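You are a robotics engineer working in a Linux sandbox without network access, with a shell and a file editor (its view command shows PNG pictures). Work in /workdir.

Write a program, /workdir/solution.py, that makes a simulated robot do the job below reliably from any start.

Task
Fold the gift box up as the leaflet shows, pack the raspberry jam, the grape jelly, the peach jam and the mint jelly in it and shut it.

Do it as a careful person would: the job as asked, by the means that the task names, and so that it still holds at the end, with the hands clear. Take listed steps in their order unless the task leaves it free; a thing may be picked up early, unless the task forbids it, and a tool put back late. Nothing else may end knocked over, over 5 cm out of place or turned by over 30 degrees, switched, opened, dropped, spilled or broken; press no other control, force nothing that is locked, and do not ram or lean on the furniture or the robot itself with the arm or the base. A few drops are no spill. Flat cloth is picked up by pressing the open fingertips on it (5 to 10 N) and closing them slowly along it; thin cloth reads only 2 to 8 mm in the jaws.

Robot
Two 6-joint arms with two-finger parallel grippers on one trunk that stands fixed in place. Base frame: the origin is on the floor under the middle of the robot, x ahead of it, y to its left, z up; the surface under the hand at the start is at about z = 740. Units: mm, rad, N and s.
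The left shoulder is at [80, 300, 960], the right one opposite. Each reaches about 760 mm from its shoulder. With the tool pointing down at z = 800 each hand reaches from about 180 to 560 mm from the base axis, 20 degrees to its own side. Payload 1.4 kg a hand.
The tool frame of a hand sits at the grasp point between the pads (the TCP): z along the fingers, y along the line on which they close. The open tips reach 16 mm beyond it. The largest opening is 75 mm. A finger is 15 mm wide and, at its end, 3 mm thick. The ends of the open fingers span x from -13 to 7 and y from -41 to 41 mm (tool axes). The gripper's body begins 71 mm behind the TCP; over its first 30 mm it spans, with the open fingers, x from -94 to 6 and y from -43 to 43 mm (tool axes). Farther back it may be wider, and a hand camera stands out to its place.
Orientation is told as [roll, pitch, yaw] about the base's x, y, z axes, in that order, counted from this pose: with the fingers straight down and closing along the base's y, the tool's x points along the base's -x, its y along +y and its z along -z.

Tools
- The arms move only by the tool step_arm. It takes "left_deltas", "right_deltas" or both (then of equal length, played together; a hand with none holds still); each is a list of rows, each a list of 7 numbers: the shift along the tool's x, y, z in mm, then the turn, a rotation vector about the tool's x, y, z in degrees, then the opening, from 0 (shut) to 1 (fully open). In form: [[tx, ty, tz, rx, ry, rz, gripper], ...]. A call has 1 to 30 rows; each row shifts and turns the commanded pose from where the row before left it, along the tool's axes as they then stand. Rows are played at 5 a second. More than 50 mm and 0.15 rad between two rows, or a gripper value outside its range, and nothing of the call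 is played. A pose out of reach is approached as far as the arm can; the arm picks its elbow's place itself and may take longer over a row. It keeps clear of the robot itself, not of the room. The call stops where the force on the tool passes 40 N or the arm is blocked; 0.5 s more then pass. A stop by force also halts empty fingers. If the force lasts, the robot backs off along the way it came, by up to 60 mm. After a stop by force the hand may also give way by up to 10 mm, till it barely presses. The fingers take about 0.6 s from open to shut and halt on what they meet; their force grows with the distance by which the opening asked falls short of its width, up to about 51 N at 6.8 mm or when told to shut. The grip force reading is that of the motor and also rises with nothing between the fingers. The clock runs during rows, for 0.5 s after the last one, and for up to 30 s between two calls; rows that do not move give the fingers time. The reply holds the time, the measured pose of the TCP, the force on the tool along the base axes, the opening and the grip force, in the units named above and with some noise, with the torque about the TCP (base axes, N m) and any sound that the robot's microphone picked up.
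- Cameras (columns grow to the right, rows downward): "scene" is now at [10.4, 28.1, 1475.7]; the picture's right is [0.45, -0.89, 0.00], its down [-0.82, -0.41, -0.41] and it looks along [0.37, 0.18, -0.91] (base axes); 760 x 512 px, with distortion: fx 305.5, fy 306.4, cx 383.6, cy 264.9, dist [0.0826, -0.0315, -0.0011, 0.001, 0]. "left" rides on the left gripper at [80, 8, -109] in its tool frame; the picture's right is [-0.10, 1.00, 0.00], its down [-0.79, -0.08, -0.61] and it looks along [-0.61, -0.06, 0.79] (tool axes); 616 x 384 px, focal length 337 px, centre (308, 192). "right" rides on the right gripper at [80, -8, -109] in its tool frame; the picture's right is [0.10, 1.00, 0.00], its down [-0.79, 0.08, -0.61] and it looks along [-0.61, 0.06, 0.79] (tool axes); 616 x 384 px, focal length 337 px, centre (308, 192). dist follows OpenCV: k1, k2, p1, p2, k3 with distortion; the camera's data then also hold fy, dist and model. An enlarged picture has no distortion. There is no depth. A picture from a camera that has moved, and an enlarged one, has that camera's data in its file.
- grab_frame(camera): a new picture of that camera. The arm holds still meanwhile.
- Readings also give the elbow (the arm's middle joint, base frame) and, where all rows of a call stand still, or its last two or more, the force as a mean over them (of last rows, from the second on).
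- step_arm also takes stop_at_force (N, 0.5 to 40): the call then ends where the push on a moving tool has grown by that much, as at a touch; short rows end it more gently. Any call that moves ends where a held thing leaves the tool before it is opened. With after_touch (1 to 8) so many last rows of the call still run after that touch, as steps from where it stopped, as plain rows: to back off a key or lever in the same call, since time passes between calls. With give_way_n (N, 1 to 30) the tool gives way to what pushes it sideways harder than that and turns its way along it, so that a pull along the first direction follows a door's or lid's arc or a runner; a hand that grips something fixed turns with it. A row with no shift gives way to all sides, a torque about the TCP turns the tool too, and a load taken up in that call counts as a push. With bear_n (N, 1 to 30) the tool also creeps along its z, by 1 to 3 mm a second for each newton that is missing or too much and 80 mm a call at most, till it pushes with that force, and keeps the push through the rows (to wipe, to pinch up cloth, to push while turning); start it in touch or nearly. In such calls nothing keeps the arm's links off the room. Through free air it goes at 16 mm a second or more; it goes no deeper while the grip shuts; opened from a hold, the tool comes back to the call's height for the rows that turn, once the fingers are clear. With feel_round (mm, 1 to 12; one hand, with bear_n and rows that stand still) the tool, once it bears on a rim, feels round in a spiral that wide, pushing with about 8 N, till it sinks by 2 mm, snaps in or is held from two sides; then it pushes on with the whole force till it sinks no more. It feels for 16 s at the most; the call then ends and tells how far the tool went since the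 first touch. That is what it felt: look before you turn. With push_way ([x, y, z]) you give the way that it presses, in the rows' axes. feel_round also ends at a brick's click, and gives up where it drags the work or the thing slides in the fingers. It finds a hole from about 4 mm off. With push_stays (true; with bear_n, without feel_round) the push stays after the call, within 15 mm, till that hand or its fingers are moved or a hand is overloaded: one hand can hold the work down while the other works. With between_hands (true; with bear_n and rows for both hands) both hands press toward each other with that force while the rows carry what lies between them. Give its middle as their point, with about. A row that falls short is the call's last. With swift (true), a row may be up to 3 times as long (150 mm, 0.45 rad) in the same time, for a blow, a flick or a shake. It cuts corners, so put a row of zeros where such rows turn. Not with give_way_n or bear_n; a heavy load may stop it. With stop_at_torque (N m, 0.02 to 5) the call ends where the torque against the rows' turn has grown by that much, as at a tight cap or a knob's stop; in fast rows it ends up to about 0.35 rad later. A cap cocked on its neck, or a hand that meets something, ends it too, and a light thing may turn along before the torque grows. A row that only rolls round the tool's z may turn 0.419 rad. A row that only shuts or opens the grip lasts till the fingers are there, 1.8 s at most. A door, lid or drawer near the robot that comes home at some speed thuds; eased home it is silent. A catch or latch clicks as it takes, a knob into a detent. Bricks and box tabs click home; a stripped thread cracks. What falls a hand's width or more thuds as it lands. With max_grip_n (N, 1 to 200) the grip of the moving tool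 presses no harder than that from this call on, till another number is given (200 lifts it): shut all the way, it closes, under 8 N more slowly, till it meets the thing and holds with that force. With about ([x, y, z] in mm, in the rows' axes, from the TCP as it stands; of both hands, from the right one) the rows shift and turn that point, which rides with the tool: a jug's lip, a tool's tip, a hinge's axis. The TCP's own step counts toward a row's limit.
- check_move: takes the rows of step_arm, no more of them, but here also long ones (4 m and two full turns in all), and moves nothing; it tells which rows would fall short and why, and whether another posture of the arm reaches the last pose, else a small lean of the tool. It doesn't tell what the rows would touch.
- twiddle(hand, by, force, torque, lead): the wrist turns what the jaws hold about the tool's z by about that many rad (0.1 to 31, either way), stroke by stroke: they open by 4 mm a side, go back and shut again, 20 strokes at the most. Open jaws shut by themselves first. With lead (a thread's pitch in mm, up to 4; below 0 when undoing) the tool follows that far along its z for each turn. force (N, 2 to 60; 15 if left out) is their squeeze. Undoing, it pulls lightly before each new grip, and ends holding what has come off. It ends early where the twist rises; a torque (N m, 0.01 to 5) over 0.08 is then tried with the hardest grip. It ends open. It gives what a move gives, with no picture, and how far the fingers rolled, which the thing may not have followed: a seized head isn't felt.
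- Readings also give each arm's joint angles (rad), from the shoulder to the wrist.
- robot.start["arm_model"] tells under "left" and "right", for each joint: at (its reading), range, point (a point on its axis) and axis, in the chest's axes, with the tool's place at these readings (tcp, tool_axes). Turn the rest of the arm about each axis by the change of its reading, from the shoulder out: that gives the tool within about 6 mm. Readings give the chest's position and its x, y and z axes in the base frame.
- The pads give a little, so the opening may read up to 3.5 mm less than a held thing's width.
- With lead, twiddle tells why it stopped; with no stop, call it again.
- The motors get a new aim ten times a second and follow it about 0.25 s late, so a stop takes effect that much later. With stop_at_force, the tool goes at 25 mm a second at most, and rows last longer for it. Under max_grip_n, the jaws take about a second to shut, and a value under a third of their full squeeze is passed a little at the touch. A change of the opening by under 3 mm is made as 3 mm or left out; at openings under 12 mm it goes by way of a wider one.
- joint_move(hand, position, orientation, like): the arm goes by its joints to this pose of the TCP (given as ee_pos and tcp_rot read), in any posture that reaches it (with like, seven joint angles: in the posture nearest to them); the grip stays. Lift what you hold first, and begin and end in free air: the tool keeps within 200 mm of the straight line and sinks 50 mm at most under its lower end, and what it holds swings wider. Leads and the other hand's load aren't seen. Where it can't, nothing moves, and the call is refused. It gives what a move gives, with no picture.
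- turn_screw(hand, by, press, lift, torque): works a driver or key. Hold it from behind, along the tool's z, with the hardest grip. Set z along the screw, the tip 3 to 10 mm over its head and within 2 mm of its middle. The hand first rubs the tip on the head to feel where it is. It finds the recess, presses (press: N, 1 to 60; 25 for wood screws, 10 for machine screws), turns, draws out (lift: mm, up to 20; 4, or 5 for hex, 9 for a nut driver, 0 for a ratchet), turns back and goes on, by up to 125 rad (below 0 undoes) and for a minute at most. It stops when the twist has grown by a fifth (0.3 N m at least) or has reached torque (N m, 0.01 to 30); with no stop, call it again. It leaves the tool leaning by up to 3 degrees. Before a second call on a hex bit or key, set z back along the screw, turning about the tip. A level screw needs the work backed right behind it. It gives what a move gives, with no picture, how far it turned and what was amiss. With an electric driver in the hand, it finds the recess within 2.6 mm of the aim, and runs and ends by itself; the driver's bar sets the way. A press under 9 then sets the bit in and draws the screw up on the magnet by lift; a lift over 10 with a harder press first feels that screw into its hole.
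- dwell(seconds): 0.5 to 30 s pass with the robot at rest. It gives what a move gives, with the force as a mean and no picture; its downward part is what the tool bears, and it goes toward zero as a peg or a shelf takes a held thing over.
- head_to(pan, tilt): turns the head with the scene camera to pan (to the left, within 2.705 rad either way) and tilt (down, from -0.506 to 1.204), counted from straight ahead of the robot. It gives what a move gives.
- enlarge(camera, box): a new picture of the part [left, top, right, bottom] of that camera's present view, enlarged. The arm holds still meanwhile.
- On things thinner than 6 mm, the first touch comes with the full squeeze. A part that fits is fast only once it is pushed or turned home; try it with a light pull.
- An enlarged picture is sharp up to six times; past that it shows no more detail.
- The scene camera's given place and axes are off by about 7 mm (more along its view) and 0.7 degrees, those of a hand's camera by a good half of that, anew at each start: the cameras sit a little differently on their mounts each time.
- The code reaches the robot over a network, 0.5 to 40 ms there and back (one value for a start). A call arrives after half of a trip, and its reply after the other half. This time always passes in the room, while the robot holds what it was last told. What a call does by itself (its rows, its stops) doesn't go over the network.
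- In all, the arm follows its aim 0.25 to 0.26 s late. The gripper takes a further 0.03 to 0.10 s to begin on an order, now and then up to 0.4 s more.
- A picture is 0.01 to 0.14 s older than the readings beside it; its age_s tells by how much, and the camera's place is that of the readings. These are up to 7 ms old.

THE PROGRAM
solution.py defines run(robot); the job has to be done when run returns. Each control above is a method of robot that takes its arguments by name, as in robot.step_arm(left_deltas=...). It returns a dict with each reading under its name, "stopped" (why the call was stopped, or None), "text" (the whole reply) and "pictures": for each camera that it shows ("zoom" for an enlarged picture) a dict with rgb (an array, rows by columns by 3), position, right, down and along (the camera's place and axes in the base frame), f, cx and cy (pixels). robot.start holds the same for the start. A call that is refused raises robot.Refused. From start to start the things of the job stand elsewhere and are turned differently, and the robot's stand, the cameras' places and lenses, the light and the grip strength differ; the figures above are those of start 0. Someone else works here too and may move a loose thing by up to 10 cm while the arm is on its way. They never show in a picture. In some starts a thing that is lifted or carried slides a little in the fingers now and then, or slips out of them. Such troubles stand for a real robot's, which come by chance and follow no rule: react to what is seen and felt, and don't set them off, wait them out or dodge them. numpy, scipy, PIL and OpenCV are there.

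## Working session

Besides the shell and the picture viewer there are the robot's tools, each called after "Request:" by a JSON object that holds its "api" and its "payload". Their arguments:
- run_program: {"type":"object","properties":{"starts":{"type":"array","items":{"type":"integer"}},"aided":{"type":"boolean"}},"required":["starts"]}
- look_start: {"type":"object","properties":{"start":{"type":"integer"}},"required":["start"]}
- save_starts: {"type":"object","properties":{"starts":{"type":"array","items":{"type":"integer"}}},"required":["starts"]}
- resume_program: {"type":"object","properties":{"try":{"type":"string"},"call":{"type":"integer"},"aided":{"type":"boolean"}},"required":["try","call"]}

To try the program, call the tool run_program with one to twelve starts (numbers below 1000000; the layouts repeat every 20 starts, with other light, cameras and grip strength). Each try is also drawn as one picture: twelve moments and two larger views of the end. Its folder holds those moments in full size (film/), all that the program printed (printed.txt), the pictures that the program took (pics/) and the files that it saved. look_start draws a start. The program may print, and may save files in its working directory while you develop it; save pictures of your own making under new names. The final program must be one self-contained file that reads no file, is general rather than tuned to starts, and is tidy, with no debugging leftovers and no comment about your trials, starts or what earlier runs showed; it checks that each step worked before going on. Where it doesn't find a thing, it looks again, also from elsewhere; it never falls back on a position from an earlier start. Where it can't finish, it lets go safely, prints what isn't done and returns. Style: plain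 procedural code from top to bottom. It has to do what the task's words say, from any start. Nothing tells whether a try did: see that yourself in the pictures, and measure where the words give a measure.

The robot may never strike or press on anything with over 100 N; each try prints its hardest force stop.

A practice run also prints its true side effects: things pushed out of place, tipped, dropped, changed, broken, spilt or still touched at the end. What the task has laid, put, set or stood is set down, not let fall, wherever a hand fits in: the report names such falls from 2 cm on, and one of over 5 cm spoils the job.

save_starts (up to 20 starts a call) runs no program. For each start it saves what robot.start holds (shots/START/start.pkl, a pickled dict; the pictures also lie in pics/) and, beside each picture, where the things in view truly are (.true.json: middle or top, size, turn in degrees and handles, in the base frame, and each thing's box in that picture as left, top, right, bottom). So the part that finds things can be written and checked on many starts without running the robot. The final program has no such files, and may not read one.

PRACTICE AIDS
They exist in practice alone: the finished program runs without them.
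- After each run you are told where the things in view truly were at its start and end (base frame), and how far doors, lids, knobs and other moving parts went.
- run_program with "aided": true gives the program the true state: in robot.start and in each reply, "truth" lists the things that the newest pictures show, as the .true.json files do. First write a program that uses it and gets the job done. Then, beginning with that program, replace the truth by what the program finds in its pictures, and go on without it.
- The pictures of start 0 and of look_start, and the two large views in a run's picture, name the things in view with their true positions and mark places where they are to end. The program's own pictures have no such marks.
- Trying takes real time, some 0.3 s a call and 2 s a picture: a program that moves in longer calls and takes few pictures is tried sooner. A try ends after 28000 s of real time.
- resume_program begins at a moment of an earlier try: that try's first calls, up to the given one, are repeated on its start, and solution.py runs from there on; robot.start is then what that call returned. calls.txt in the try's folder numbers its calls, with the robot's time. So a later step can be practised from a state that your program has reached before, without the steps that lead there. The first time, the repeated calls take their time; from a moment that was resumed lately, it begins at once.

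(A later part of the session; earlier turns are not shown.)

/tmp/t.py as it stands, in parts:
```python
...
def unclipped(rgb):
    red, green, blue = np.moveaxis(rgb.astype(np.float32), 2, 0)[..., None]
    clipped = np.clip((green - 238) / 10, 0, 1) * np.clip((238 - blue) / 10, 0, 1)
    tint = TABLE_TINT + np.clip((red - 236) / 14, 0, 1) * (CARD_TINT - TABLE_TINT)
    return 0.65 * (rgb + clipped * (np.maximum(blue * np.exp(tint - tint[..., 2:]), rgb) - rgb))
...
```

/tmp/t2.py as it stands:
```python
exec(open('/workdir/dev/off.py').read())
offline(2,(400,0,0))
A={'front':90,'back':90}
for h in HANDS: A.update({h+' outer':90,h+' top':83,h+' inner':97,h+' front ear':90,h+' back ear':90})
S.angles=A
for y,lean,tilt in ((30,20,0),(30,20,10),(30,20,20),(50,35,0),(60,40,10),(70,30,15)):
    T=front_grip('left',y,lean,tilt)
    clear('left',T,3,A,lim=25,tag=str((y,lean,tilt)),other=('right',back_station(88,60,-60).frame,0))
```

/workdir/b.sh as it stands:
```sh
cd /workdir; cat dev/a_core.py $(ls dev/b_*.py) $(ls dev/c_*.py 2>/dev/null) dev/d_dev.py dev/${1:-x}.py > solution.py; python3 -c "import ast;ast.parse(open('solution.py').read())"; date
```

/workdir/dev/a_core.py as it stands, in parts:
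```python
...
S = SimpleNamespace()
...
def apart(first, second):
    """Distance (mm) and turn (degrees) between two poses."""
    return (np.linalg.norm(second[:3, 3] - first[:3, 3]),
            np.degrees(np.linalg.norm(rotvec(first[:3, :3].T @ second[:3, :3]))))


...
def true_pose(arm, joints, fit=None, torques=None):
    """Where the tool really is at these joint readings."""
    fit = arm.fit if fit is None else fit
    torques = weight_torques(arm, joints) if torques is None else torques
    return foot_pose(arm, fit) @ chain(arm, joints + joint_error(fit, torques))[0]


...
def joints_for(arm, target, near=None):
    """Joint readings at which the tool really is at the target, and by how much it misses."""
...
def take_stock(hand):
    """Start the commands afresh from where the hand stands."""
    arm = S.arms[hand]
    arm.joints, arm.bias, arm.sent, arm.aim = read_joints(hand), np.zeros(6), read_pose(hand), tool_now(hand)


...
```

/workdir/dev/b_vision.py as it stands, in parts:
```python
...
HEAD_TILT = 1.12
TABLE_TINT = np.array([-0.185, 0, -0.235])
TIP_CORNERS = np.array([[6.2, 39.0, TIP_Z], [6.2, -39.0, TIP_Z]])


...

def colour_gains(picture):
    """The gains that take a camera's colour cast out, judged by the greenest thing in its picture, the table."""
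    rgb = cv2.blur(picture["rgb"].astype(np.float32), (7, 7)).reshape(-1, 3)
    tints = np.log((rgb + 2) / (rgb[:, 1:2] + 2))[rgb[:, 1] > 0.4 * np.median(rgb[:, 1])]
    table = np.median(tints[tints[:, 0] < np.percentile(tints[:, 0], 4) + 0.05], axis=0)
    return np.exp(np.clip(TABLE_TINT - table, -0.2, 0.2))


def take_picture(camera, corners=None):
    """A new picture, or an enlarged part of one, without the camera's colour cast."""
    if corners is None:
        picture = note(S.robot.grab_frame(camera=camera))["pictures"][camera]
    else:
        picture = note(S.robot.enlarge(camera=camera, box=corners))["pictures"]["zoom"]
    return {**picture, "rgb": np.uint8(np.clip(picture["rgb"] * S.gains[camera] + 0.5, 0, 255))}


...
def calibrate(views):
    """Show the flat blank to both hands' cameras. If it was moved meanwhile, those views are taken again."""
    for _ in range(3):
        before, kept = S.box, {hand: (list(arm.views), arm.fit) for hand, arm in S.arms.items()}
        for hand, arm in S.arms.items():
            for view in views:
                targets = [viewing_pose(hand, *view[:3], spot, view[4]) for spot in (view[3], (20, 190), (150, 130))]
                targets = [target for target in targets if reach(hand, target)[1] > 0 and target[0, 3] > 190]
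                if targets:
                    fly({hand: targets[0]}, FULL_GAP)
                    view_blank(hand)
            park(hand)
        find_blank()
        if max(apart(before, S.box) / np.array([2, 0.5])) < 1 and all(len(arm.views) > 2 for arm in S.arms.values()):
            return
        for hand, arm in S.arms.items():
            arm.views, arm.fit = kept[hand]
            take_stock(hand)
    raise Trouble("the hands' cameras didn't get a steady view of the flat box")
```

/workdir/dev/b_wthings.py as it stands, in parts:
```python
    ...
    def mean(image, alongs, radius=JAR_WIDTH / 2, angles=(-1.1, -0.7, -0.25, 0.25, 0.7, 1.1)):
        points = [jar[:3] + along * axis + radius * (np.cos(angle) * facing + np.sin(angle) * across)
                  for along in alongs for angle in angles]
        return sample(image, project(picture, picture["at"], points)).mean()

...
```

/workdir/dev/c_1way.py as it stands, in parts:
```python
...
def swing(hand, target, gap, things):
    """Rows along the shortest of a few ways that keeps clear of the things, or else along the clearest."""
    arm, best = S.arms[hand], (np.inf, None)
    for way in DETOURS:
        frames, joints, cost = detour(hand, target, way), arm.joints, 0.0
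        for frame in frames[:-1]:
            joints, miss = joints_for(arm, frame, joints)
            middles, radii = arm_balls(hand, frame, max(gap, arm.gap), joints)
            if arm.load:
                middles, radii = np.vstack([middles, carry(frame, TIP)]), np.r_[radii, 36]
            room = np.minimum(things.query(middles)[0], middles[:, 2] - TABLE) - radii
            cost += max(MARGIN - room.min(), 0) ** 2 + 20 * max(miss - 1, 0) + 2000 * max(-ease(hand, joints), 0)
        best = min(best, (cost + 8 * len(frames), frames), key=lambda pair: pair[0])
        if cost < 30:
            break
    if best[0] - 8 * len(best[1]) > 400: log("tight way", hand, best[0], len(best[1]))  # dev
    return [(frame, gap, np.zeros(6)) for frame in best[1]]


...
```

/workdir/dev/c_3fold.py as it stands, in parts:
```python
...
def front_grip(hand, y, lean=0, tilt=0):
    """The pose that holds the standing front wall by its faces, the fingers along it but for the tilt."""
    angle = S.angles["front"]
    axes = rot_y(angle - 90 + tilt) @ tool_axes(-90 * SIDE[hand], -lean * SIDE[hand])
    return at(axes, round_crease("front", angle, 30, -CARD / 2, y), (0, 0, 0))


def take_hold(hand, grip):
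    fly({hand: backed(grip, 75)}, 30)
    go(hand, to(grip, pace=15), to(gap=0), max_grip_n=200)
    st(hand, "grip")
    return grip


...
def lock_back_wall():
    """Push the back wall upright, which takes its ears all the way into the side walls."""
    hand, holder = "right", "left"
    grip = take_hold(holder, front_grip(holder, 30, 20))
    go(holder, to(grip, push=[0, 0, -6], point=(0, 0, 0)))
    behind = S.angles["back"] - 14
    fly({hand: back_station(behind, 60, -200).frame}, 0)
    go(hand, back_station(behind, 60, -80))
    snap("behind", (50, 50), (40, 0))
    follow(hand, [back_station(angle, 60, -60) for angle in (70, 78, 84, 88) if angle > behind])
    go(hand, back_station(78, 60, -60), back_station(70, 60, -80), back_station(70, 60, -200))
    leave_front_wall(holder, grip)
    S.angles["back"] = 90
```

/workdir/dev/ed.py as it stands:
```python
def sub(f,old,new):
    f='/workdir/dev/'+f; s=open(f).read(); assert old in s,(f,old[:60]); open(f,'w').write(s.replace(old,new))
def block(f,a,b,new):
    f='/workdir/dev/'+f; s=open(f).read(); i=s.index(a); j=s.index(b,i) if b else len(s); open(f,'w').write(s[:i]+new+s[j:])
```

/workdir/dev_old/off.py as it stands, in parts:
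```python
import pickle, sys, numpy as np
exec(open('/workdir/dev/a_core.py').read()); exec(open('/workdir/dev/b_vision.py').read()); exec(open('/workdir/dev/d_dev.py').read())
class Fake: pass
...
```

View /tmp/a.png

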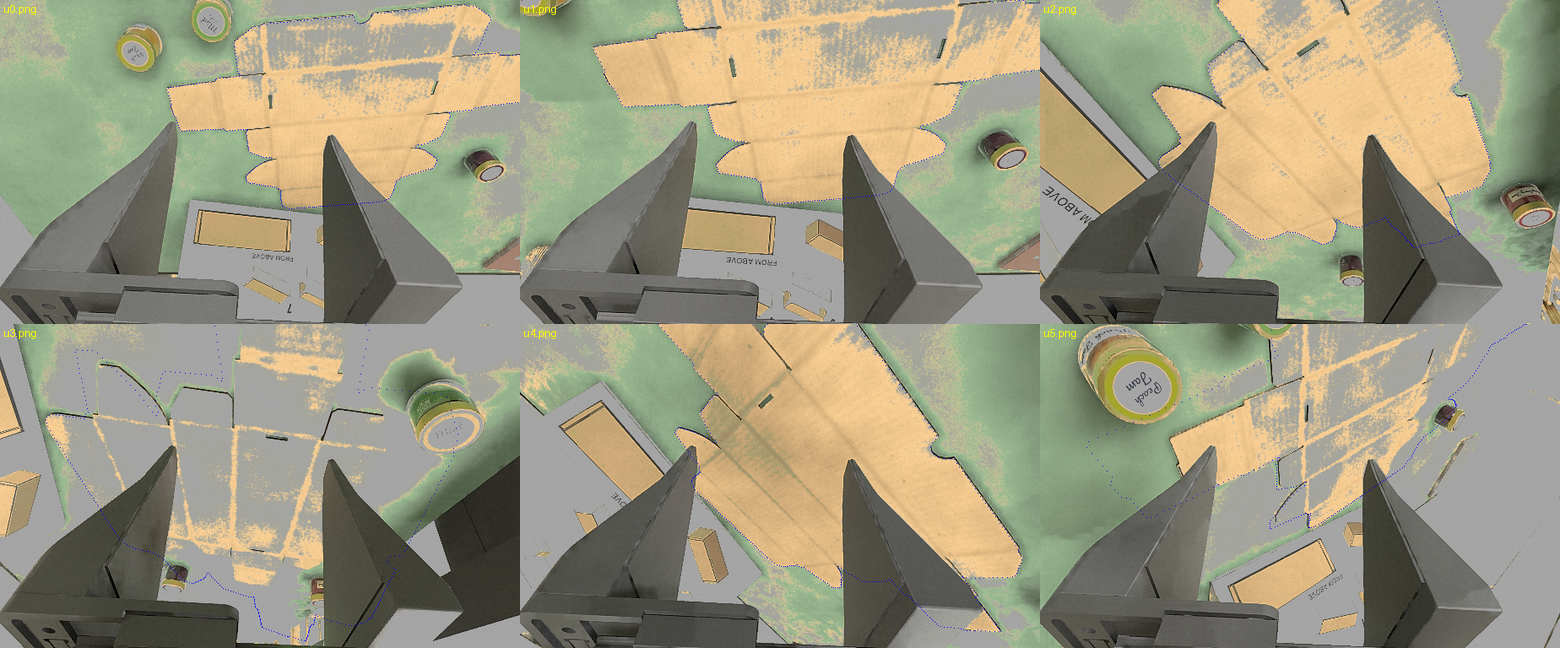

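```bash
cd /workdir; cat > /tmp/e.py <<'E'
exec(open('/workdir/dev/ed.py').read())
sub('b_vision.py','''TABLE_TINT = np.array([-0.185, 0, -0.235])
''','''TABLE_TINT = np.array([-0.185, 0, -0.235])
CARD_TINT = np.array([0.19, 0, -0.34])
''')
sub('b_vision.py','''def colour_gains(picture):
    """The gains that take a camera's colour cast out, judged by the greenest thing in its picture, the table."""
    rgb = cv2.blur(picture["rgb"].astype(np.float32), (7, 7)).reshape(-1, 3)
''','''def unclipped(picture):
    """A picture's colours. If it is overexposed, the red and green of card and table are restored from their blue."""
    rgb = picture["rgb"].astype(np.float32)
    red, green, blue = np.split(rgb, 3, axis=2)
    if np.mean(green > 247) < 0.35:
        return rgb
    clipped = np.clip((green - 238) / 10, 0, 1) * np.clip((240 - blue) / 10, 0, 1)
    tint = TABLE_TINT + np.clip((red - 236) / 14, 0, 1) * (CARD_TINT - TABLE_TINT)
    return 0.65 * (rgb + clipped * np.maximum(blue * np.exp(tint - tint[..., 2:]) - rgb, 0))


def colour_gains(picture):
    """The gains that take a camera's colour cast out, judged by the greenest thing in its picture, the table."""
    rgb = cv2.blur(unclipped(picture), (7, 7)).reshape(-1, 3)
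''')
sub('b_vision.py','''np.uint8(np.clip(picture["rgb"] * S.gains[camera] + 0.5, 0, 255))''','''np.uint8(np.clip(unclipped(picture) * S.gains[camera] + 0.5, 0, 255))''')
sub('b_vision.py','''        if max(apart(before, S.box) / np.array([2, 0.5])) < 1 and all(len(arm.views) > 2 for arm in S.arms.values()):
            return
        for hand, arm in S.arms.items():
            arm.views, arm.fit = kept[hand]
            take_stock(hand)
''','''        if max(apart(before, S.box) / np.array([2, 0.5])) > 1:
            for hand, arm in S.arms.items():
                arm.views, arm.fit = kept[hand]
                take_stock(hand)
        elif all(len(arm.views) > 2 for arm in S.arms.values()):
            return
''')
sub('c_1way.py','''        for frame in frames[:-1]:
            joints, miss = joints_for(arm, frame, joints)
''','''        for index, frame in enumerate(frames[:-1]):
            joints, miss = joints_for(arm, frame, joints)
            if miss > 1:
                frames[index] = frame = true_pose(arm, joints)
''')
sub('c_3fold.py','''    grip = take_hold(holder, front_grip(holder, 30, 20))
''','''    grip = take_hold(holder, front_grip(holder, 30, 20, -7))
''')
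E
python3 /tmp/e.py; sh b.sh; sed -i 's/(30,20,10),(30,20,20),(50,35,0),(60,40,10),(70,30,15)/(30,20,-5),(30,20,-7),(30,20,-10)/' /tmp/t2.py; python3 /tmp/t2.py; python3 - <<'E'
import glob,numpy as np
from PIL import Image
for f in sorted(glob.glob('/workdir/runs/081_start241/pics/*_right.png')): print(round((np.array(Image.open(f))[...,1]>247).mean(),2),end=' ')
print()
for d in ('081_start240','078_start211','078_start209','079_start219'):
    v=sorted(((round((np.array(Image.open(f))[...,1]>247).mean(),2),f[-13:]) for f in glob.glob('/workdir/runs/%s/pics/*.png'%d)))
    print(d,v[-4:])
E
cat r.sh; ls runs/081_start244 | head -70 | tr '\n' ' '
```

```text
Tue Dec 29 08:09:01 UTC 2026
(30, 20, 0) l j3 1.11 q2 1.83 w [ 346.   56. 1019.] | f+/table 14, f+/floor 11@z16, f+/front 0@z16, f-/table 14, f-/floor 12@z16, f-/front -0@z4, body/front 22, wrist/tuck 6, hands 57
(30, 20, -5) l j2 1.14 q2 1.92 w [ 328.   59. 1017.] | f+/table 15, f+/floor 12@z16, f+/front -1@z-18, f-/table 14, f-/floor 11@z16, f-/front -1@z16, body/front 22, wrist/tuck 22, hands 64
(30, 20, -7) l j2 1.10 q2 1.95 w [ 321.   61. 1016.] | f+/table 15, f+/floor 12@z16, f+/front -1@z-10, f-/table 14, f-/floor 11@z16, f-/front -1@z14, body/front 22, hands 67
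(30, 20, -10) l j2 1.06 q2 2.00 w [ 311.   63. 1013.] | f+/table 15, f+/floor 12@z16, f+/front -1@z-10, f-/table 14, f-/floor 11@z16, f-/front -1@z10, body/front 22, hands 72
0.7 0.7 0.64 0.63 0.65 0.64 0.72 0.52 0.61 0.66 0.65 0.71 0.68 0.62 0.67 0.65 
081_start240 [(np.float64(0.18), '085_scene.png'), (np.float64(0.18), '099_scene.png'), (np.float64(0.18), '146_scene.png'), (np.float64(0.25), '000_scene.png')]
078_start211 [(np.float64(0.22), '/439_left.png'), (np.float64(0.22), '/444_left.png'), (np.float64(0.23), '/464_left.png'), (np.float64(0.28), '/461_left.png')]
078_start209 [(np.float64(0.06), '171_scene.png'), (np.float64(0.06), '506_right.png'), (np.float64(0.07), '069_right.png'), (np.float64(0.08), '489_right.png')]
079_start219 [(np.float64(0.08), '488_right.png'), (np.float64(0.09), '043_right.png'), (np.float64(0.1), '/069_left.png'), (np.float64(0.1), '/451_left.png')]
# r.sh prefix : one-screen digest of a batch
cd /workdir; date +%T
for d in runs/$1_*; do echo "## $d t=$(tail -n 1 $d/log.txt | awk '{print $1}') $(tail -n 2 $d/printed.txt | cut -c1-140 | tr '\n' '|')"
grep -E "===== .* [1-9]$|TROUBLE|STOP|ENDED|tight|MISS" $d/log.txt | grep -vE "STOP.*left the tool|front wall [12]$|all the jars [123]$" | sed 's/  */ /g; s/stopped in row//; s/the force on the tool passed its limit at//; s/(the readings.*//; s/out of reach, approached as far as the arm can//; s/=====/again:/; s/MISS \([a-z]*\).*/MISS \1/' | cut -c1-${2:-110} | awk '{k=$2 $3 $4 $5} k!=p{print} {p=k}' | head -${3:-14}; done
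bend_the_left_wing0.pkl bend_the_right_wing0.pkl bend_the_tuck_flap0.pkl cal.pkl calls.txt film film.png lock_the_left_side_wall0.pkl lock_the_right_side_wall0.pkl log.txt look_0144.pkl look_0158.pkl look_0187.pkl look_0224.pkl look_0262.pkl look_0269.pkl look_0304.pkl look_0339.pkl look_0370.pkl look_0376.pkl look_0409.pkl look_0415.pkl look_0429.pkl look_0446.pkl look_0464.pkl look_0482.pkl look_0500.pkl look_0518.pkl look_0545.pkl look_0567.pkl look_0586.pkl look_0615.pkl look_0617.pkl pack_all_the_jars0.pkl pack_all_the_jars1.pkl pack_all_the_jars2.pkl pack_all_the_jars3.pkl pack_all_the_jars4.pkl pics printed.txt raise_the_back_wall0.pkl raise_the_back_wall1.pkl raise_the_front_wall0.pkl raise_the_front_wall1.pkl raise_the_front_wall2.pkl set_the_back_wall_upright0.pkl shut_the_lid0.pkl slide_the_blank_into_reach0.pkl slide_the_box_into_reach0.pkl solution.py stand_the_jars_aside0.pkl turn_the_left_ears_in0.pkl turn_the_right_ears_in0.pkl 
```

Request:
{"api": "run_program", "payload": {"starts": [241,244,246,248,249,250,251,252,253,254,255,256]}}

```text
start 241: the program ran to its end; ended at 905 s after 596 calls; force stops 0; side effects: none; picture: runs/087_start241/film.png
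truly, at the start (base frame, mm): gift box middle [386.0, -7.0, 741.0], turned -81.0 degrees; raspberry jam middle [233.0, 171.0, 761.0], turned -6.0 degrees; gift box inside top [390.0, -6.0, 743.0], turned -81.0 degrees; grape jelly middle [494.0, 248.0, 761.0], turned -177.0 degrees; peach jam middle [329.0, -286.0, 761.0], turned -62.0 degrees; mint jelly middle [290.0, -199.0, 761.0], turned -125.0 degrees; gift box left front ear middle [294.0, 118.0, 741.0], turned to -0.0 degrees (shut 90.0, open 0.0); gift box left outer wall middle [363.0, 147.0, 741.0], turned to -0.0 degrees (shut 90.0, open 0.0); gift box left wall top middle [358.0, 183.0, 741.0], turned to -0.0 degrees (shut 90.0, open 0.0); gift box left inner wall middle [352.0, 217.0, 741.0], turned to -0.0 degrees (shut 90.0, open 0.0); gift box right front ear middle [335.0, -154.0, 741.0], turned to -0.0 degrees (shut 90.0, open 0.0); gift box left back ear middle [437.0, 140.0, 741.0], turned to 0.0 degrees (shut 90.0, open 0.0); gift box front wall middle [313.0, -18.0, 741.0], turned to -0.0 degrees (shut 90.0, open 0.0); gift box right outer wall middle [409.0, -161.0, 741.0], turned to -0.0 degrees (shut 90.0, open 0.0); gift box right wall top middle [415.0, -197.0, 741.0], turned to -0.0 degrees (shut 90.0, open 0.0); gift box right inner wall middle [420.0, -231.0, 741.0], turned to -0.0 degrees (shut 90.0, open 0.0)
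truly, at the end (base frame, mm): gift box middle [403.0, -6.0, 741.0], turned -90.0 degrees; gift box right wall top middle [402.0, -127.0, 807.0], turned to 89.9 degrees (shut 90.0, open 0.0); gift box right front ear middle [378.0, -126.0, 772.0], turned to 89.3 degrees (shut 90.0, open 0.0); gift box right outer wall middle [402.0, -130.0, 774.0], turned to 89.6 degrees (shut 90.0, open 0.0); gift box right inner wall middle [402.0, -123.0, 775.0], turned to 89.4 degrees (shut 90.0, open 0.0); gift box right lid wing middle [405.0, -117.0, 782.0], turned to 93.3 degrees (shut 90.0, open 0.0); gift box left wall top middle [404.0, 114.0, 807.0], turned to 89.8 degrees (shut 90.0, open 0.0); gift box left front ear middle [380.0, 114.0, 772.0], turned to 89.3 degrees (shut 90.0, open 0.0); gift box left outer wall middle [404.0, 117.0, 774.0], turned to 89.6 degrees (shut 90.0, open 0.0); gift box left inner wall middle [404.0, 110.0, 775.0], turned to 89.5 degrees (shut 90.0, open 0.0); gift box left lid wing middle [407.0, 104.0, 782.0], turned to 93.0 degrees (shut 90.0, open 0.0)
truly, parts that move: gift box left front ear turns from 90 (shut) to 0 (open) degrees: -0 at the start, -0 to 150 on the way, 89.3 at the end; gift box left outer wall turns from 90 (shut) to 0 (open) degrees: -0 at the start, -0 to 90.4 on the way, 89.6 at the end; gift box left wall top turns from 90 (shut) to 0 (open) degrees: -0 at the start, -0.4 to 98.5 on the way, 89.8 at the end; gift box left inner wall turns from 90 (shut) to 0 (open) degrees: -0 at the start, -0 to 110.8 on the way, 89.5 at the end; gift box right front ear turns from 90 (shut) to 0 (open) degrees: -0 at the start, -0 to 146.1 on the way, 89.3 at the end; gift box left back ear turns from 90 (shut) to 0 (open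) degrees: 0 at the start, -4.5 to 148.9 on the way, 89.3 at the end; gift box front wall turns from 90 (shut) to 0 (open) degrees: -0 at the start, -0 to 131.2 on the way, 89.2 at the end; gift box right outer wall turns from 90 (shut) to 0 (open) degrees: -0 at the start, -0.1 to 90.4 on the way, 89.6 at the end
The box is folded, packed and shut.

start 244: the program ran to its end; ended at 841 s after 571 calls; force stops 0; side effects: none; picture: runs/087_start244/film.png
truly, at the start (base frame, mm): gift box middle [347.0, -50.0, 741.0], turned -102.0 degrees; raspberry jam middle [652.0, 272.0, 761.0], turned 135.0 degrees; gift box inside top [351.0, -51.0, 743.0], turned -102.0 degrees; grape jelly middle [526.0, 228.0, 761.0], turned 71.0 degrees; peach jam middle [519.0, -267.0, 761.0], turned 33.0 degrees; mint jelly middle [439.0, -284.0, 761.0], turned 109.0 degrees; gift box right inner wall middle [299.0, -272.0, 741.0], turned to -0.0 degrees (shut 90.0, open 0.0); gift box right wall top middle [306.0, -237.0, 741.0], turned to -0.0 degrees (shut 90.0, open 0.0); gift box left inner wall middle [396.0, 171.0, 741.0], turned to -0.0 degrees (shut 90.0, open 0.0); gift box right outer wall middle [314.0, -202.0, 741.0], turned to -0.0 degrees (shut 90.0, open 0.0); gift box right back ear middle [388.0, -200.0, 741.0], turned to 0.0 degrees (shut 90.0, open 0.0); gift box left wall top middle [388.0, 137.0, 741.0], turned to -0.0 degrees (shut 90.0, open 0.0); gift box right lid wing middle [460.0, -213.0, 741.0], turned to 0.0 degrees (shut 90.0, open 0.0); gift box right front ear middle [247.0, -169.0, 741.0], turned to -0.0 degrees (shut 90.0, open 0.0)
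truly, at the end (base frame, mm): gift box middle [409.0, 10.0, 741.0], turned -87.0 degrees; gift box left wall top middle [403.0, 130.0, 806.0], turned to 92.6 degrees (shut 90.0, open 0.0); gift box left front ear middle [379.0, 128.0, 772.0], turned to 89.3 degrees (shut 90.0, open 0.0); gift box left outer wall middle [402.0, 133.0, 774.0], turned to 89.6 degrees (shut 90.0, open 0.0); gift box left inner wall middle [403.0, 126.0, 775.0], turned to 86.8 degrees (shut 90.0, open 0.0); gift box left lid wing middle [406.0, 120.0, 782.0], turned to 93.2 degrees (shut 90.0, open 0.0); gift box right wall top middle [415.0, -110.0, 806.0], turned to 91.9 degrees (shut 90.0, open 0.0); gift box right front ear middle [391.0, -112.0, 772.0], turned to 89.3 degrees (shut 90.0, open 0.0); gift box right outer wall middle [416.0, -114.0, 774.0], turned to 89.6 degrees (shut 90.0, open 0.0); gift box right inner wall middle [415.0, -107.0, 775.0], turned to 87.5 degrees (shut 90.0, open 0.0); gift box right lid wing middle [418.0, -100.0, 782.0], turned to 93.9 degrees (shut 90.0, open 0.0)
truly, parts that move: gift box right inner wall turns from 90 (shut) to 0 (open) degrees: -0 at the start, -0 to 109.5 on the way, 87.5 at the end; gift box right wall top turns from 90 (shut) to 0 (open) degrees: -0 at the start, -0 to 99.9 on the way, 91.9 at the end; gift box left inner wall turns from 90 (shut) to 0 (open) degrees: -0 at the start, -0 to 110.4 on the way, 86.8 at the end; gift box right outer wall turns from 90 (shut) to 0 (open) degrees: -0 at the start, -0 to 90.4 on the way, 89.6 at the end; gift box right back ear turns from 90 (shut) to 0 (open) degrees: 0 at the start, -1.1 to 146.1 on the way, 89.3 at the end; gift box left wall top turns from 90 (shut) to 0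 (open) degrees: -0 at the start, -0.4 to 99.9 on the way, 92.6 at the end; gift box right lid wing turns from 90 (shut) to 0 (open) degrees: 0 at the start, 0 to 162.5 on the way, 93.9 at the end; gift box right front ear turns from 90 (shut) to 0 (open) degrees: -0 at the start, -0 to 144.4 on the way, 89.3 at the end
The box is folded, packed and shut.

start 246: the program ran to its end; ended at 832 s after 575 calls; force stops 0; side effects: none; picture: runs/087_start246/film.png
truly, at the start (base frame, mm): gift box middle [290.0, -7.0, 741.0], turned -73.0 degrees; raspberry jam middle [471.0, 367.0, 761.0], turned 112.0 degrees; gift box inside top [294.0, -6.0, 743.0], turned -73.0 degrees; grape jelly middle [318.0, 366.0, 761.0], turned 137.0 degrees; peach jam middle [308.0, -328.0, 761.0], turned -141.0 degrees; mint jelly middle [514.0, -288.0, 761.0], turned 169.0 degrees; gift box right outer wall middle [336.0, -156.0, 741.0], turned to -0.0 degrees (shut 90.0, open 0.0); gift box right front ear middle [262.0, -160.0, 741.0], turned to -0.0 degrees (shut 90.0, open 0.0); gift box left back ear middle [319.0, 146.0, 741.0], turned to 0.0 degrees (shut 90.0, open 0.0); gift box right wall top middle [346.0, -190.0, 741.0], turned to -0.0 degrees (shut 90.0, open 0.0); gift box left outer wall middle [245.0, 142.0, 741.0], turned to -0.0 degrees (shut 90.0, open 0.0); gift box right back ear middle [400.0, -117.0, 741.0], turned to 0.0 degrees (shut 90.0, open 0.0); gift box left wall top middle [234.0, 177.0, 741.0], turned to -0.0 degrees (shut 90.0, open 0.0); gift box left lid wing middle [389.0, 165.0, 741.0], turned to 0.0 degrees (shut 90.0, open 0.0); gift box right inner wall middle [357.0, -224.0, 741.0], turned to -0.0 degrees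 (shut 90.0, open 0.0); gift box left inner wall middle [224.0, 210.0, 741.0], turned to -0.0 degrees (shut 90.0, open 0.0)
truly, at the end (base frame, mm): gift box middle [398.0, -3.0, 741.0], turned -89.0 degrees; gift box right wall top middle [400.0, -123.0, 806.0], turned to 90.4 degrees (shut 90.0, open 0.0); gift box right front ear middle [376.0, -123.0, 772.0], turned to 89.3 degrees (shut 90.0, open 0.0); gift box right outer wall middle [400.0, -126.0, 774.0], turned to 89.6 degrees (shut 90.0, open 0.0); gift box right inner wall middle [400.0, -119.0, 775.0], turned to 88.9 degrees (shut 90.0, open 0.0); gift box right lid wing middle [403.0, -114.0, 782.0], turned to 93.1 degrees (shut 90.0, open 0.0); gift box left wall top middle [396.0, 117.0, 806.0], turned to 92.7 degrees (shut 90.0, open 0.0); gift box left front ear middle [372.0, 117.0, 772.0], turned to 89.3 degrees (shut 90.0, open 0.0); gift box left outer wall middle [396.0, 121.0, 774.0], turned to 89.6 degrees (shut 90.0, open 0.0); gift box left inner wall middle [396.0, 113.0, 775.0], turned to 86.6 degrees (shut 90.0, open 0.0); gift box left lid wing middle [399.0, 108.0, 782.0], turned to 93.4 degrees (shut 90.0, open 0.0)
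truly, parts that move: gift box right outer wall turns from 90 (shut) to 0 (open) degrees: -0 at the start, -0.2 to 90.4 on the way, 89.6 at the end; gift box right front ear turns from 90 (shut) to 0 (open) degrees: -0 at the start, -0 to 146.3 on the way, 89.3 at the end; gift box left back ear turns from 90 (shut) to 0 (open) degrees: 0 at the start, -4.2 to 146.9 on the way, 89.3 at the end; gift box right wall top turns from 90 (shut) to 0 (open) degrees: -0 at the start, -0 to 99.9 on the way, 90.4 at the end; gift box left outer wall turns from 90 (shut) to 0 (open) degrees: -0 at the start, -0 to 90.4 on the way, 89.6 at the end; gift box right back ear turns from 90 (shut) to 0 (open) degrees: 0 at the start, -1.2 to 146 on the way, 89.3 at the end; gift box left wall top turns from 90 (shut) to 0 (open) degrees: -0 at the start, -0.2 to 99.7 on the way, 92.7 at the end; gift box left lid wing turns from 90 (shut) to 0 (open) degrees: 0 at the start, 0 to 162.1 on the way, 93.4 at the end
The box is folded, packed and shut.

start 248: the program ran to its end; ended at 792 s after 526 calls; force stops 0; side effects: none; picture: runs/087_start248/film.png
truly, at the start (base frame, mm): gift box middle [343.0, -62.0, 741.0], turned -76.0 degrees; raspberry jam middle [305.0, 279.0, 761.0], turned 8.0 degrees; gift box inside top [347.0, -61.0, 743.0], turned -76.0 degrees; grape jelly middle [441.0, 187.0, 761.0], turned -73.0 degrees; peach jam middle [539.0, -402.0, 761.0], turned -155.0 degrees; mint jelly middle [440.0, -463.0, 761.0], turned -84.0 degrees; gift box right front ear middle [306.0, -213.0, 741.0], turned to -0.0 degrees (shut 90.0, open 0.0); gift box right outer wall middle [380.0, -214.0, 741.0], turned to -0.0 degrees (shut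 90.0, open 0.0); gift box right wall top middle [389.0, -248.0, 741.0], turned to -0.0 degrees (shut 90.0, open 0.0); gift box right inner wall middle [397.0, -282.0, 741.0], turned to -0.0 degrees (shut 90.0, open 0.0); gift box left front ear middle [240.0, 54.0, 741.0], turned to -0.0 degrees (shut 90.0, open 0.0); gift box left outer wall middle [306.0, 89.0, 741.0], turned to -0.0 degrees (shut 90.0, open 0.0); gift box left wall top middle [297.0, 124.0, 741.0], turned to -0.0 degrees (shut 90.0, open 0.0); gift box right back ear middle [446.0, -179.0, 741.0], turned to 0.0 degrees (shut 90.0, open 0.0); gift box left inner wall middle [289.0, 158.0, 741.0], turned to -0.0 degrees (shut 90.0, open 0.0); gift box front wall middle [271.0, -80.0, 741.0], turned to -0.0 degrees (shut 90.0, open 0.0)
truly, at the end (base frame, mm): gift box middle [389.0, -7.0, 741.0], turned -91.0 degrees; gift box right wall top middle [386.0, -127.0, 807.0], turned to 90.2 degrees (shut 90.0, open 0.0); gift box left wall top middle [392.0, 113.0, 806.0], turned to 93.8 degrees (shut 90.0, open 0.0); gift box right front ear middle [362.0, -127.0, 772.0], turned to 89.3 degrees (shut 90.0, open 0.0); gift box left front ear middle [368.0, 113.0, 772.0], turned to 89.3 degrees (shut 90.0, open 0.0); gift box right outer wall middle [386.0, -131.0, 774.0], turned to 89.6 degrees (shut 90.0, open 0.0); gift box left outer wall middle [392.0, 116.0, 774.0], turned to 89.6 degrees (shut 90.0, open 0.0); gift box right inner wall middle [386.0, -124.0, 775.0], turned to 89.2 degrees (shut 90.0, open 0.0); gift box right lid wing middle [389.0, -118.0, 782.0], turned to 92.2 degrees (shut 90.0, open 0.0); gift box left inner wall middle [392.0, 109.0, 774.0], turned to 85.5 degrees (shut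 90.0, open 0.0); gift box left lid wing middle [395.0, 103.0, 782.0], turned to 94.0 degrees (shut 90.0, open 0.0)
truly, parts that move: gift box right front ear turns from 90 (shut) to 0 (open) degrees: -0 at the start, -0.9 to 145.8 on the way, 89.3 at the end; gift box right outer wall turns from 90 (shut) to 0 (open) degrees: -0 at the start, -0 to 90.4 on the way, 89.6 at the end; gift box right wall top turns from 90 (shut) to 0 (open) degrees: -0 at the start, -0 to 98.8 on the way, 90.2 at the end; gift box right inner wall turns from 90 (shut) to 0 (open) degrees: -0 at the start, -0 to 110.3 on the way, 89.2 at the end; gift box left front ear turns from 90 (shut) to 0 (open) degrees: -0 at the start, -0.9 to 150.9 on the way, 89.3 at the end; gift box left outer wall turns from 90 (shut) to 0 (open) degrees: -0 at the start, -0 to 90.4 on the way, 89.6 at the end; gift box left wall top turns from 90 (shut) to 0 (open) degrees: -0 at the start, -0.2 to 99.9 on the way, 93.8 at the end; gift box right back ear turns from 90 (shut) to 0 (open) degrees: 0 at the start, -1.1 to 145 on the way, 89.3 at the end
The box is folded, packed and shut.

start 249: the program ran to its end; ended at 836 s after 574 calls; force stops 1, the hardest at 40 N; side effects: none; picture: runs/087_start249/film.png
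truly, at the start (base frame, mm): gift box middle [389.0, 67.0, 741.0], turned -74.0 degrees; raspberry jam middle [259.0, 283.0, 761.0], turned -52.0 degrees; gift box inside top [393.0, 68.0, 743.0], turned -74.0 degrees; grape jelly middle [449.0, 300.0, 761.0], turned 99.0 degrees; peach jam middle [538.0, -291.0, 761.0], turned 78.0 degrees; mint jelly middle [446.0, -301.0, 761.0], turned 61.0 degrees; gift box left outer wall middle [347.0, 218.0, 741.0], turned to -0.0 degrees (shut 90.0, open 0.0); gift box left wall top middle [338.0, 252.0, 741.0], turned to -0.0 degrees (shut 90.0, open 0.0); gift box left front ear middle [283.0, 181.0, 741.0], turned to -0.0 degrees (shut 90.0, open 0.0); gift box left back ear middle [422.0, 219.0, 741.0], turned to 0.0 degrees (shut 90.0, open 0.0); gift box left inner wall middle [328.0, 286.0, 741.0], turned to -0.0 degrees (shut 90.0, open 0.0); gift box front wall middle [318.0, 47.0, 741.0], turned to -0.0 degrees (shut 90.0, open 0.0); gift box left lid wing middle [493.0, 236.0, 741.0], turned to 0.0 degrees (shut 90.0, open 0.0); gift box back wall middle [461.0, 87.0, 741.0], turned to -0.0 degrees (shut 90.0, open 0.0); gift box lid middle [530.0, 107.0, 741.0], turned to -0.0 degrees (shut 90.0, open 0.0); gift box tuck flap middle [597.0, 125.0, 741.0], turned to -0.0 degrees (shut 90.0, open 0.0)
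truly, at the end (base frame, mm): gift box middle [393.0, 10.0, 741.0], turned -91.0 degrees; gift box right wall top middle [392.0, -111.0, 806.0], turned to 90.8 degrees (shut 90.0, open 0.0); gift box left wall top middle [394.0, 130.0, 806.0], turned to 92.0 degrees (shut 90.0, open 0.0); gift box right front ear middle [368.0, -110.0, 772.0], turned to 89.3 degrees (shut 90.0, open 0.0); gift box left front ear middle [370.0, 130.0, 772.0], turned to 89.3 degrees (shut 90.0, open 0.0); gift box right outer wall middle [392.0, -114.0, 774.0], turned to 89.6 degrees (shut 90.0, open 0.0); gift box left outer wall middle [394.0, 133.0, 774.0], turned to 89.6 degrees (shut 90.0, open 0.0); gift box right inner wall middle [392.0, -107.0, 775.0], turned to 88.5 degrees (shut 90.0, open 0.0); gift box left inner wall middle [394.0, 126.0, 775.0], turned to 87.4 degrees (shut 90.0, open 0.0); gift box right lid wing middle [395.0, -101.0, 782.0], turned to 92.9 degrees (shut 90.0, open 0.0); gift box left lid wing middle [397.0, 120.0, 782.0], turned to 93.3 degrees (shut 90.0, open 0.0)
truly, parts that move: gift box left outer wall turns from 90 (shut) to 0 (open) degrees: -0 at the start, -0 to 90.4 on the way, 89.6 at the end; gift box left wall top turns from 90 (shut) to 0 (open) degrees: -0 at the start, -0.3 to 99.9 on the way, 92 at the end; gift box left front ear turns from 90 (shut) to 0 (open) degrees: -0 at the start, -0 to 149.1 on the way, 89.3 at the end; gift box left back ear turns from 90 (shut) to 0 (open) degrees: 0 at the start, -4 to 151.6 on the way, 89.3 at the end; gift box left inner wall turns from 90 (shut) to 0 (open) degrees: -0 at the start, -0 to 111.1 on the way, 87.4 at the end; gift box front wall turns from 90 (shut) to 0 (open) degrees: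 -0 at the start, -0 to 133.8 on the way, 89.2 at the end; gift box left lid wing turns from 90 (shut) to 0 (open) degrees: 0 at the start, 0 to 161.3 on the way, 93.3 at the end; gift box back wall turns from 90 (shut) to 0 (open) degrees: -0 at the start, -0 to 137.3 on the way, 91.2 at the end
The box is folded, packed and shut.

start 250: the program ran to its end; ended at 999 s after 636 calls; force stops 0; side effects: none; picture: runs/087_start250/film.png
truly, at the start (base frame, mm): gift box middle [286.0, 0.0, 741.0], turned -86.0 degrees; raspberry jam middle [462.0, 243.0, 761.0], turned -42.0 degrees; gift box inside top [290.0, 0.0, 743.0], turned -86.0 degrees; grape jelly middle [546.0, 226.0, 761.0], turned 122.0 degrees; peach jam middle [538.0, -306.0, 761.0], turned -60.0 degrees; mint jelly middle [379.0, -373.0, 761.0], turned -130.0 degrees; gift box left back ear middle [348.0, 142.0, 741.0], turned to 0.0 degrees (shut 90.0, open 0.0); gift box right outer wall middle [297.0, -156.0, 741.0], turned to -0.0 degrees (shut 90.0, open 0.0); gift box right back ear middle [367.0, -133.0, 741.0], turned to 0.0 degrees (shut 90.0, open 0.0); gift box left lid wing middle [421.0, 144.0, 741.0], turned to 0.0 degrees (shut 90.0, open 0.0); gift box right wall top middle [299.0, -192.0, 741.0], turned to -0.0 degrees (shut 90.0, open 0.0); gift box left outer wall middle [275.0, 155.0, 741.0], turned to -0.0 degrees (shut 90.0, open 0.0); gift box right front ear middle [223.0, -143.0, 741.0], turned to -0.0 degrees (shut 90.0, open 0.0); gift box left wall top middle [273.0, 191.0, 741.0], turned to -0.0 degrees (shut 90.0, open 0.0); gift box right inner wall middle [301.0, -226.0, 741.0], turned to -0.0 degrees (shut 90.0, open 0.0); gift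 box left inner wall middle [270.0, 226.0, 741.0], turned to -0.0 degrees (shut 90.0, open 0.0)
truly, at the end (base frame, mm): gift box middle [405.0, 0.0, 741.0], turned -87.0 degrees; gift box right wall top middle [411.0, -120.0, 806.0], turned to 90.9 degrees (shut 90.0, open 0.0); gift box left wall top middle [399.0, 120.0, 806.0], turned to 90.6 degrees (shut 90.0, open 0.0); gift box right front ear middle [387.0, -122.0, 772.0], turned to 89.3 degrees (shut 90.0, open 0.0); gift box left front ear middle [375.0, 118.0, 772.0], turned to 89.3 degrees (shut 90.0, open 0.0); gift box right outer wall middle [411.0, -124.0, 774.0], turned to 89.6 degrees (shut 90.0, open 0.0); gift box left outer wall middle [399.0, 123.0, 774.0], turned to 89.6 degrees (shut 90.0, open 0.0); gift box right inner wall middle [411.0, -117.0, 775.0], turned to 88.5 degrees (shut 90.0, open 0.0); gift box left inner wall middle [399.0, 116.0, 775.0], turned to 88.7 degrees (shut 90.0, open 0.0); gift box right lid wing middle [413.0, -111.0, 782.0], turned to 93.2 degrees (shut 90.0, open 0.0); gift box left lid wing middle [403.0, 110.0, 782.0], turned to 94.0 degrees (shut 90.0, open 0.0)
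truly, parts that move: gift box left back ear turns from 90 (shut) to 0 (open) degrees: 0 at the start, -4.4 to 151.5 on the way, 89.3 at the end; gift box right outer wall turns from 90 (shut) to 0 (open) degrees: -0 at the start, -0.1 to 90.4 on the way, 89.6 at the end; gift box right back ear turns from 90 (shut) to 0 (open) degrees: 0 at the start, -1.1 to 146.5 on the way, 89.3 at the end; gift box left lid wing turns from 90 (shut) to 0 (open) degrees: 0 at the start, 0 to 162.3 on the way, 94 at the end; gift box right wall top turns from 90 (shut) to 0 (open) degrees: -0 at the start, -0 to 99.9 on the way, 90.9 at the end; gift box left outer wall turns from 90 (shut) to 0 (open) degrees: -0 at the start, -0 to 90.4 on the way, 89.6 at the end; gift box right front ear turns from 90 (shut) to 0 (open) degrees: -0 at the start, -0 to 146.2 on the way, 89.3 at the end; gift box left wall top turns from 90 (shut) to 0 (open) degrees: -0 at the start, -0.4 to 99.7 on the way, 90.6 at the end
The box is folded, packed and shut.

start 251: the program ran to its end; ended at 903 s after 602 calls; force stops 0; side effects: none; picture: runs/087_start251/film.png
truly, at the start (base frame, mm): gift box middle [297.0, -20.0, 741.0], turned -98.0 degrees; raspberry jam middle [389.0, 228.0, 761.0], turned 102.0 degrees; gift box inside top [301.0, -20.0, 743.0], turned -98.0 degrees; grape jelly middle [523.0, 241.0, 761.0], turned 38.0 degrees; peach jam middle [276.0, -370.0, 761.0], turned -20.0 degrees; mint jelly middle [447.0, -240.0, 761.0], turned -94.0 degrees; gift box left outer wall middle [318.0, 135.0, 741.0], turned to -0.0 degrees (shut 90.0, open 0.0); gift box left wall top middle [323.0, 170.0, 741.0], turned to -0.0 degrees (shut 90.0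, open 0.0); gift box left front ear middle [244.0, 127.0, 741.0], turned to -0.0 degrees (shut 90.0, open 0.0); gift box left back ear middle [387.0, 107.0, 741.0], turned to 0.0 degrees (shut 90.0, open 0.0); gift box left inner wall middle [328.0, 205.0, 741.0], turned to -0.0 degrees (shut 90.0, open 0.0); gift box front wall middle [224.0, -10.0, 741.0], turned to -0.0 degrees (shut 90.0, open 0.0); gift box left lid wing middle [459.0, 95.0, 741.0], turned to 0.0 degrees (shut 90.0, open 0.0); gift box back wall middle [371.0, -30.0, 741.0], turned to -0.0 degrees (shut 90.0, open 0.0); gift box right outer wall middle [277.0, -174.0, 741.0], turned to -0.0 degrees (shut 90.0, open 0.0); gift box right wall top middle [272.0, -210.0, 741.0], turned to -0.0 degrees (shut 90.0, open 0.0)
truly, at the end (base frame, mm): gift box middle [397.0, -4.0, 741.0], turned -91.0 degrees; gift box right wall top middle [395.0, -124.0, 806.0], turned to 93.5 degrees (shut 90.0, open 0.0); gift box right front ear middle [371.0, -124.0, 772.0], turned to 89.3 degrees (shut 90.0, open 0.0); gift box left wall top middle [398.0, 116.0, 806.0], turned to 93.3 degrees (shut 90.0, open 0.0); gift box right outer wall middle [395.0, -127.0, 774.0], turned to 89.6 degrees (shut 90.0, open 0.0); gift box left front ear middle [374.0, 117.0, 772.0], turned to 89.3 degrees (shut 90.0, open 0.0); gift box right inner wall middle [395.0, -120.0, 774.0], turned to 85.9 degrees (shut 90.0, open 0.0); gift box right lid wing middle [398.0, -115.0, 782.0], turned to 92.4 degrees (shut 90.0, open 0.0); gift box left outer wall middle [399.0, 120.0, 774.0], turned to 89.6 degrees (shut 90.0, open 0.0); gift box left inner wall middle [398.0, 113.0, 774.0], turned to 86.0 degrees (shut 90.0, open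 0.0); gift box left lid wing middle [401.0, 107.0, 782.0], turned to 92.9 degrees (shut 90.0, open 0.0)
truly, parts that move: gift box left outer wall turns from 90 (shut) to 0 (open) degrees: -0 at the start, -0 to 90.4 on the way, 89.6 at the end; gift box left wall top turns from 90 (shut) to 0 (open) degrees: -0 at the start, -0.2 to 99.8 on the way, 93.3 at the end; gift box left front ear turns from 90 (shut) to 0 (open) degrees: -0 at the start, -0.1 to 149.9 on the way, 89.3 at the end; gift box left back ear turns from 90 (shut) to 0 (open) degrees: 0 at the start, -4.2 to 148 on the way, 89.3 at the end; gift box left inner wall turns from 90 (shut) to 0 (open) degrees: -0 at the start, -0 to 109.8 on the way, 86 at the end; gift box front wall turns from 90 (shut) to 0 (open) degrees: -0 at the start, -0 to 131.9 on the way, 89.2 at the end; gift box left lid wing turns from 90 (shut) to 0 (open) degrees: 0 at the start, 0 to 160.6 on the way, 92.9 at the end; gift box back wall turns from 90 (shut) to 0 (open) degrees: -0 at the start, -0 to 137.5 on the way, 91.2 at the end
The box is folded, packed and shut.

start 252: the program ran to its end; ended at 889 s after 585 calls; force stops 0; side effects: none; picture: runs/087_start252/film.png
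truly, at the start (base frame, mm): gift box middle [359.0, 212.0, 741.0], turned -83.0 degrees; raspberry jam middle [262.0, 463.0, 761.0], turned 79.0 degrees; gift box inside top [363.0, 213.0, 743.0], turned -83.0 degrees; grape jelly middle [626.0, 254.0, 761.0], turned -155.0 degrees; peach jam middle [593.0, -242.0, 761.0], turned -5.0 degrees; mint jelly middle [486.0, -149.0, 761.0], turned 168.0 degrees; gift box front wall middle [285.0, 203.0, 741.0], turned to -0.0 degrees (shut 90.0, open 0.0); gift box left front ear middle [270.0, 339.0, 741.0], turned to -0.0 degrees (shut 90.0, open 0.0); gift box left outer wall middle [339.0, 367.0, 741.0], turned to -0.0 degrees (shut 90.0, open 0.0); gift box left wall top middle [334.0, 402.0, 741.0], turned to -0.0 degrees (shut 90.0, open 0.0); gift box back wall middle [432.0, 221.0, 741.0], turned to -0.0 degrees (shut 90.0, open 0.0); gift box left back ear middle [413.0, 358.0, 741.0], turned to 0.0 degrees (shut 90.0, open 0.0); gift box left inner wall middle [330.0, 437.0, 741.0], turned to -0.0 degrees (shut 90.0, open 0.0); gift box right front ear middle [305.0, 66.0, 741.0], turned to -0.0 degrees (shut 90.0, open 0.0); gift box left lid wing middle [485.0, 364.0, 741.0], turned to 0.0 degrees (shut 90.0, open 0.0); gift box lid middle [504.0, 231.0, 741.0], turned to -0.0 degrees (shut 90.0, open 0.0)
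truly, at the end (base frame, mm): gift box middle [399.0, 8.0, 741.0], turned -91.0 degrees; gift box left wall top middle [401.0, 128.0, 806.0], turned to 91.8 degrees (shut 90.0, open 0.0); gift box left front ear middle [377.0, 129.0, 772.0], turned to 89.3 degrees (shut 90.0, open 0.0); gift box left outer wall middle [401.0, 132.0, 774.0], turned to 89.6 degrees (shut 90.0, open 0.0); gift box left inner wall middle [401.0, 125.0, 775.0], turned to 87.6 degrees (shut 90.0, open 0.0); gift box left lid wing middle [404.0, 119.0, 782.0], turned to 93.6 degrees (shut 90.0, open 0.0); gift box right wall top middle [396.0, -112.0, 806.0], turned to 90.7 degrees (shut 90.0, open 0.0); gift box right front ear middle [372.0, -111.0, 772.0], turned to 89.3 degrees (shut 90.0, open 0.0); gift box right outer wall middle [396.0, -115.0, 774.0], turned to 89.6 degrees (shut 90.0, open 0.0); gift box right inner wall middle [396.0, -108.0, 775.0], turned to 88.6 degrees (shut 90.0, open 0.0); gift box right lid wing middle [399.0, -102.0, 782.0], turned to 93.7 degrees (shut 90.0, open 0.0)
truly, parts that move: gift box front wall turns from 90 (shut) to 0 (open) degrees: -0 at the start, -0 to 109.7 on the way, 89.2 at the end; gift box left front ear turns from 90 (shut) to 0 (open) degrees: -0 at the start, -1.4 to 149.7 on the way, 89.3 at the end; gift box left outer wall turns from 90 (shut) to 0 (open) degrees: -0 at the start, -0 to 90.4 on the way, 89.6 at the end; gift box left wall top turns from 90 (shut) to 0 (open) degrees: -0 at the start, -0.4 to 99.9 on the way, 91.8 at the end; gift box back wall turns from 90 (shut) to 0 (open) degrees: -0 at the start, -0 to 137.7 on the way, 91.2 at the end; gift box left back ear turns from 90 (shut) to 0 (open) degrees: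 0 at the start, -4.5 to 148.8 on the way, 89.3 at the end; gift box left inner wall turns from 90 (shut) to 0 (open) degrees: -0 at the start, -0 to 110.7 on the way, 87.6 at the end; gift box right front ear turns from 90 (shut) to 0 (open) degrees: -0 at the start, -1.4 to 145.8 on the way, 89.3 at the end
The box is folded, packed and shut.

start 253: the program ran to its end; ended at 845 s after 557 calls; force stops 0; side effects: none; picture: runs/087_start253/film.png
truly, at the start (base frame, mm): gift box middle [396.0, 92.0, 741.0], turned -115.0 degrees; gift box inside top [400.0, 90.0, 743.0], turned -115.0 degrees; grape jelly middle [375.0, 348.0, 761.0], turned 108.0 degrees; peach jam middle [558.0, -246.0, 761.0], turned -161.0 degrees; mint jelly middle [532.0, -163.0, 761.0], turned -124.0 degrees; gift box front wall middle [329.0, 123.0, 741.0], turned to -0.0 degrees (shut 90.0, open 0.0); gift box left front ear middle [389.0, 247.0, 741.0], turned to -0.0 degrees (shut 90.0, open 0.0); gift box left outer wall middle [462.0, 233.0, 741.0], turned to -0.0 degrees (shut 90.0, open 0.0); gift box left wall top middle [477.0, 266.0, 741.0], turned to -0.0 degrees (shut 90.0, open 0.0); gift box back wall middle [463.0, 61.0, 741.0], turned to -0.0 degrees (shut 90.0, open 0.0); gift box left back ear middle [520.0, 186.0, 741.0], turned to 0.0 degrees (shut 90.0, open 0.0); gift box left inner wall middle [492.0, 297.0, 741.0], turned to -0.0 degrees (shut 90.0, open 0.0); gift box right front ear middle [272.0, -2.0, 741.0], turned to -0.0 degrees (shut 90.0, open 0.0); gift box right outer wall middle [330.0, -49.0, 741.0], turned to -0.0 degrees (shut 90.0, open 0.0); gift box lid middle [529.0, 30.0, 741.0], turned to -0.0 degrees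 (shut 90.0, open 0.0); gift box left lid wing middle [584.0, 153.0, 741.0], turned to 0.0 degrees (shut 90.0, open 0.0)
truly, at the end (base frame, mm): gift box middle [398.0, -5.0, 741.0], turned -90.0 degrees; gift box right wall top middle [397.0, -125.0, 806.0], turned to 90.5 degrees (shut 90.0, open 0.0); gift box left wall top middle [399.0, 116.0, 806.0], turned to 91.8 degrees (shut 90.0, open 0.0); gift box right front ear middle [373.0, -125.0, 772.0], turned to 89.3 degrees (shut 90.0, open 0.0); gift box left front ear middle [375.0, 116.0, 772.0], turned to 89.3 degrees (shut 90.0, open 0.0); gift box right outer wall middle [397.0, -128.0, 774.0], turned to 89.6 degrees (shut 90.0, open 0.0); gift box left outer wall middle [399.0, 119.0, 774.0], turned to 89.6 degrees (shut 90.0, open 0.0); gift box right inner wall middle [397.0, -121.0, 775.0], turned to 88.8 degrees (shut 90.0, open 0.0); gift box left inner wall middle [399.0, 112.0, 775.0], turned to 87.6 degrees (shut 90.0, open 0.0); gift box right lid wing middle [400.0, -116.0, 782.0], turned to 92.4 degrees (shut 90.0, open 0.0); gift box left lid wing middle [402.0, 106.0, 782.0], turned to 94.2 degrees (shut 90.0, open 0.0)
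truly, parts that move: gift box front wall turns from 90 (shut) to 0 (open) degrees: -0 at the start, -0 to 131.7 on the way, 89.2 at the end; gift box left front ear turns from 90 (shut) to 0 (open) degrees: -0 at the start, -0.1 to 150.1 on the way, 89.3 at the end; gift box left outer wall turns from 90 (shut) to 0 (open) degrees: -0 at the start, -0 to 90.4 on the way, 89.6 at the end; gift box left wall top turns from 90 (shut) to 0 (open) degrees: -0 at the start, -0.2 to 99.8 on the way, 91.8 at the end; gift box back wall turns from 90 (shut) to 0 (open) degrees: -0 at the start, -0 to 137.4 on the way, 91.2 at the end; gift box left back ear turns from 90 (shut) to 0 (open) degrees: 0 at the start, -4.1 to 147.4 on the way, 89.3 at the end; gift box left inner wall turns from 90 (shut) to 0 (open) degrees: -0 at the start, -0 to 110.4 on the way, 87.6 at the end; gift box right front ear turns from 90 (shut) to 0 (open) degrees: -0 at the start, -0.1 to 148.3 on the way, 89.3 at the end
The box is folded, packed and shut.

start 254: the program ran to its end; ended at 868 s after 558 calls; force stops 0; side effects: none; picture: runs/087_start254/film.png
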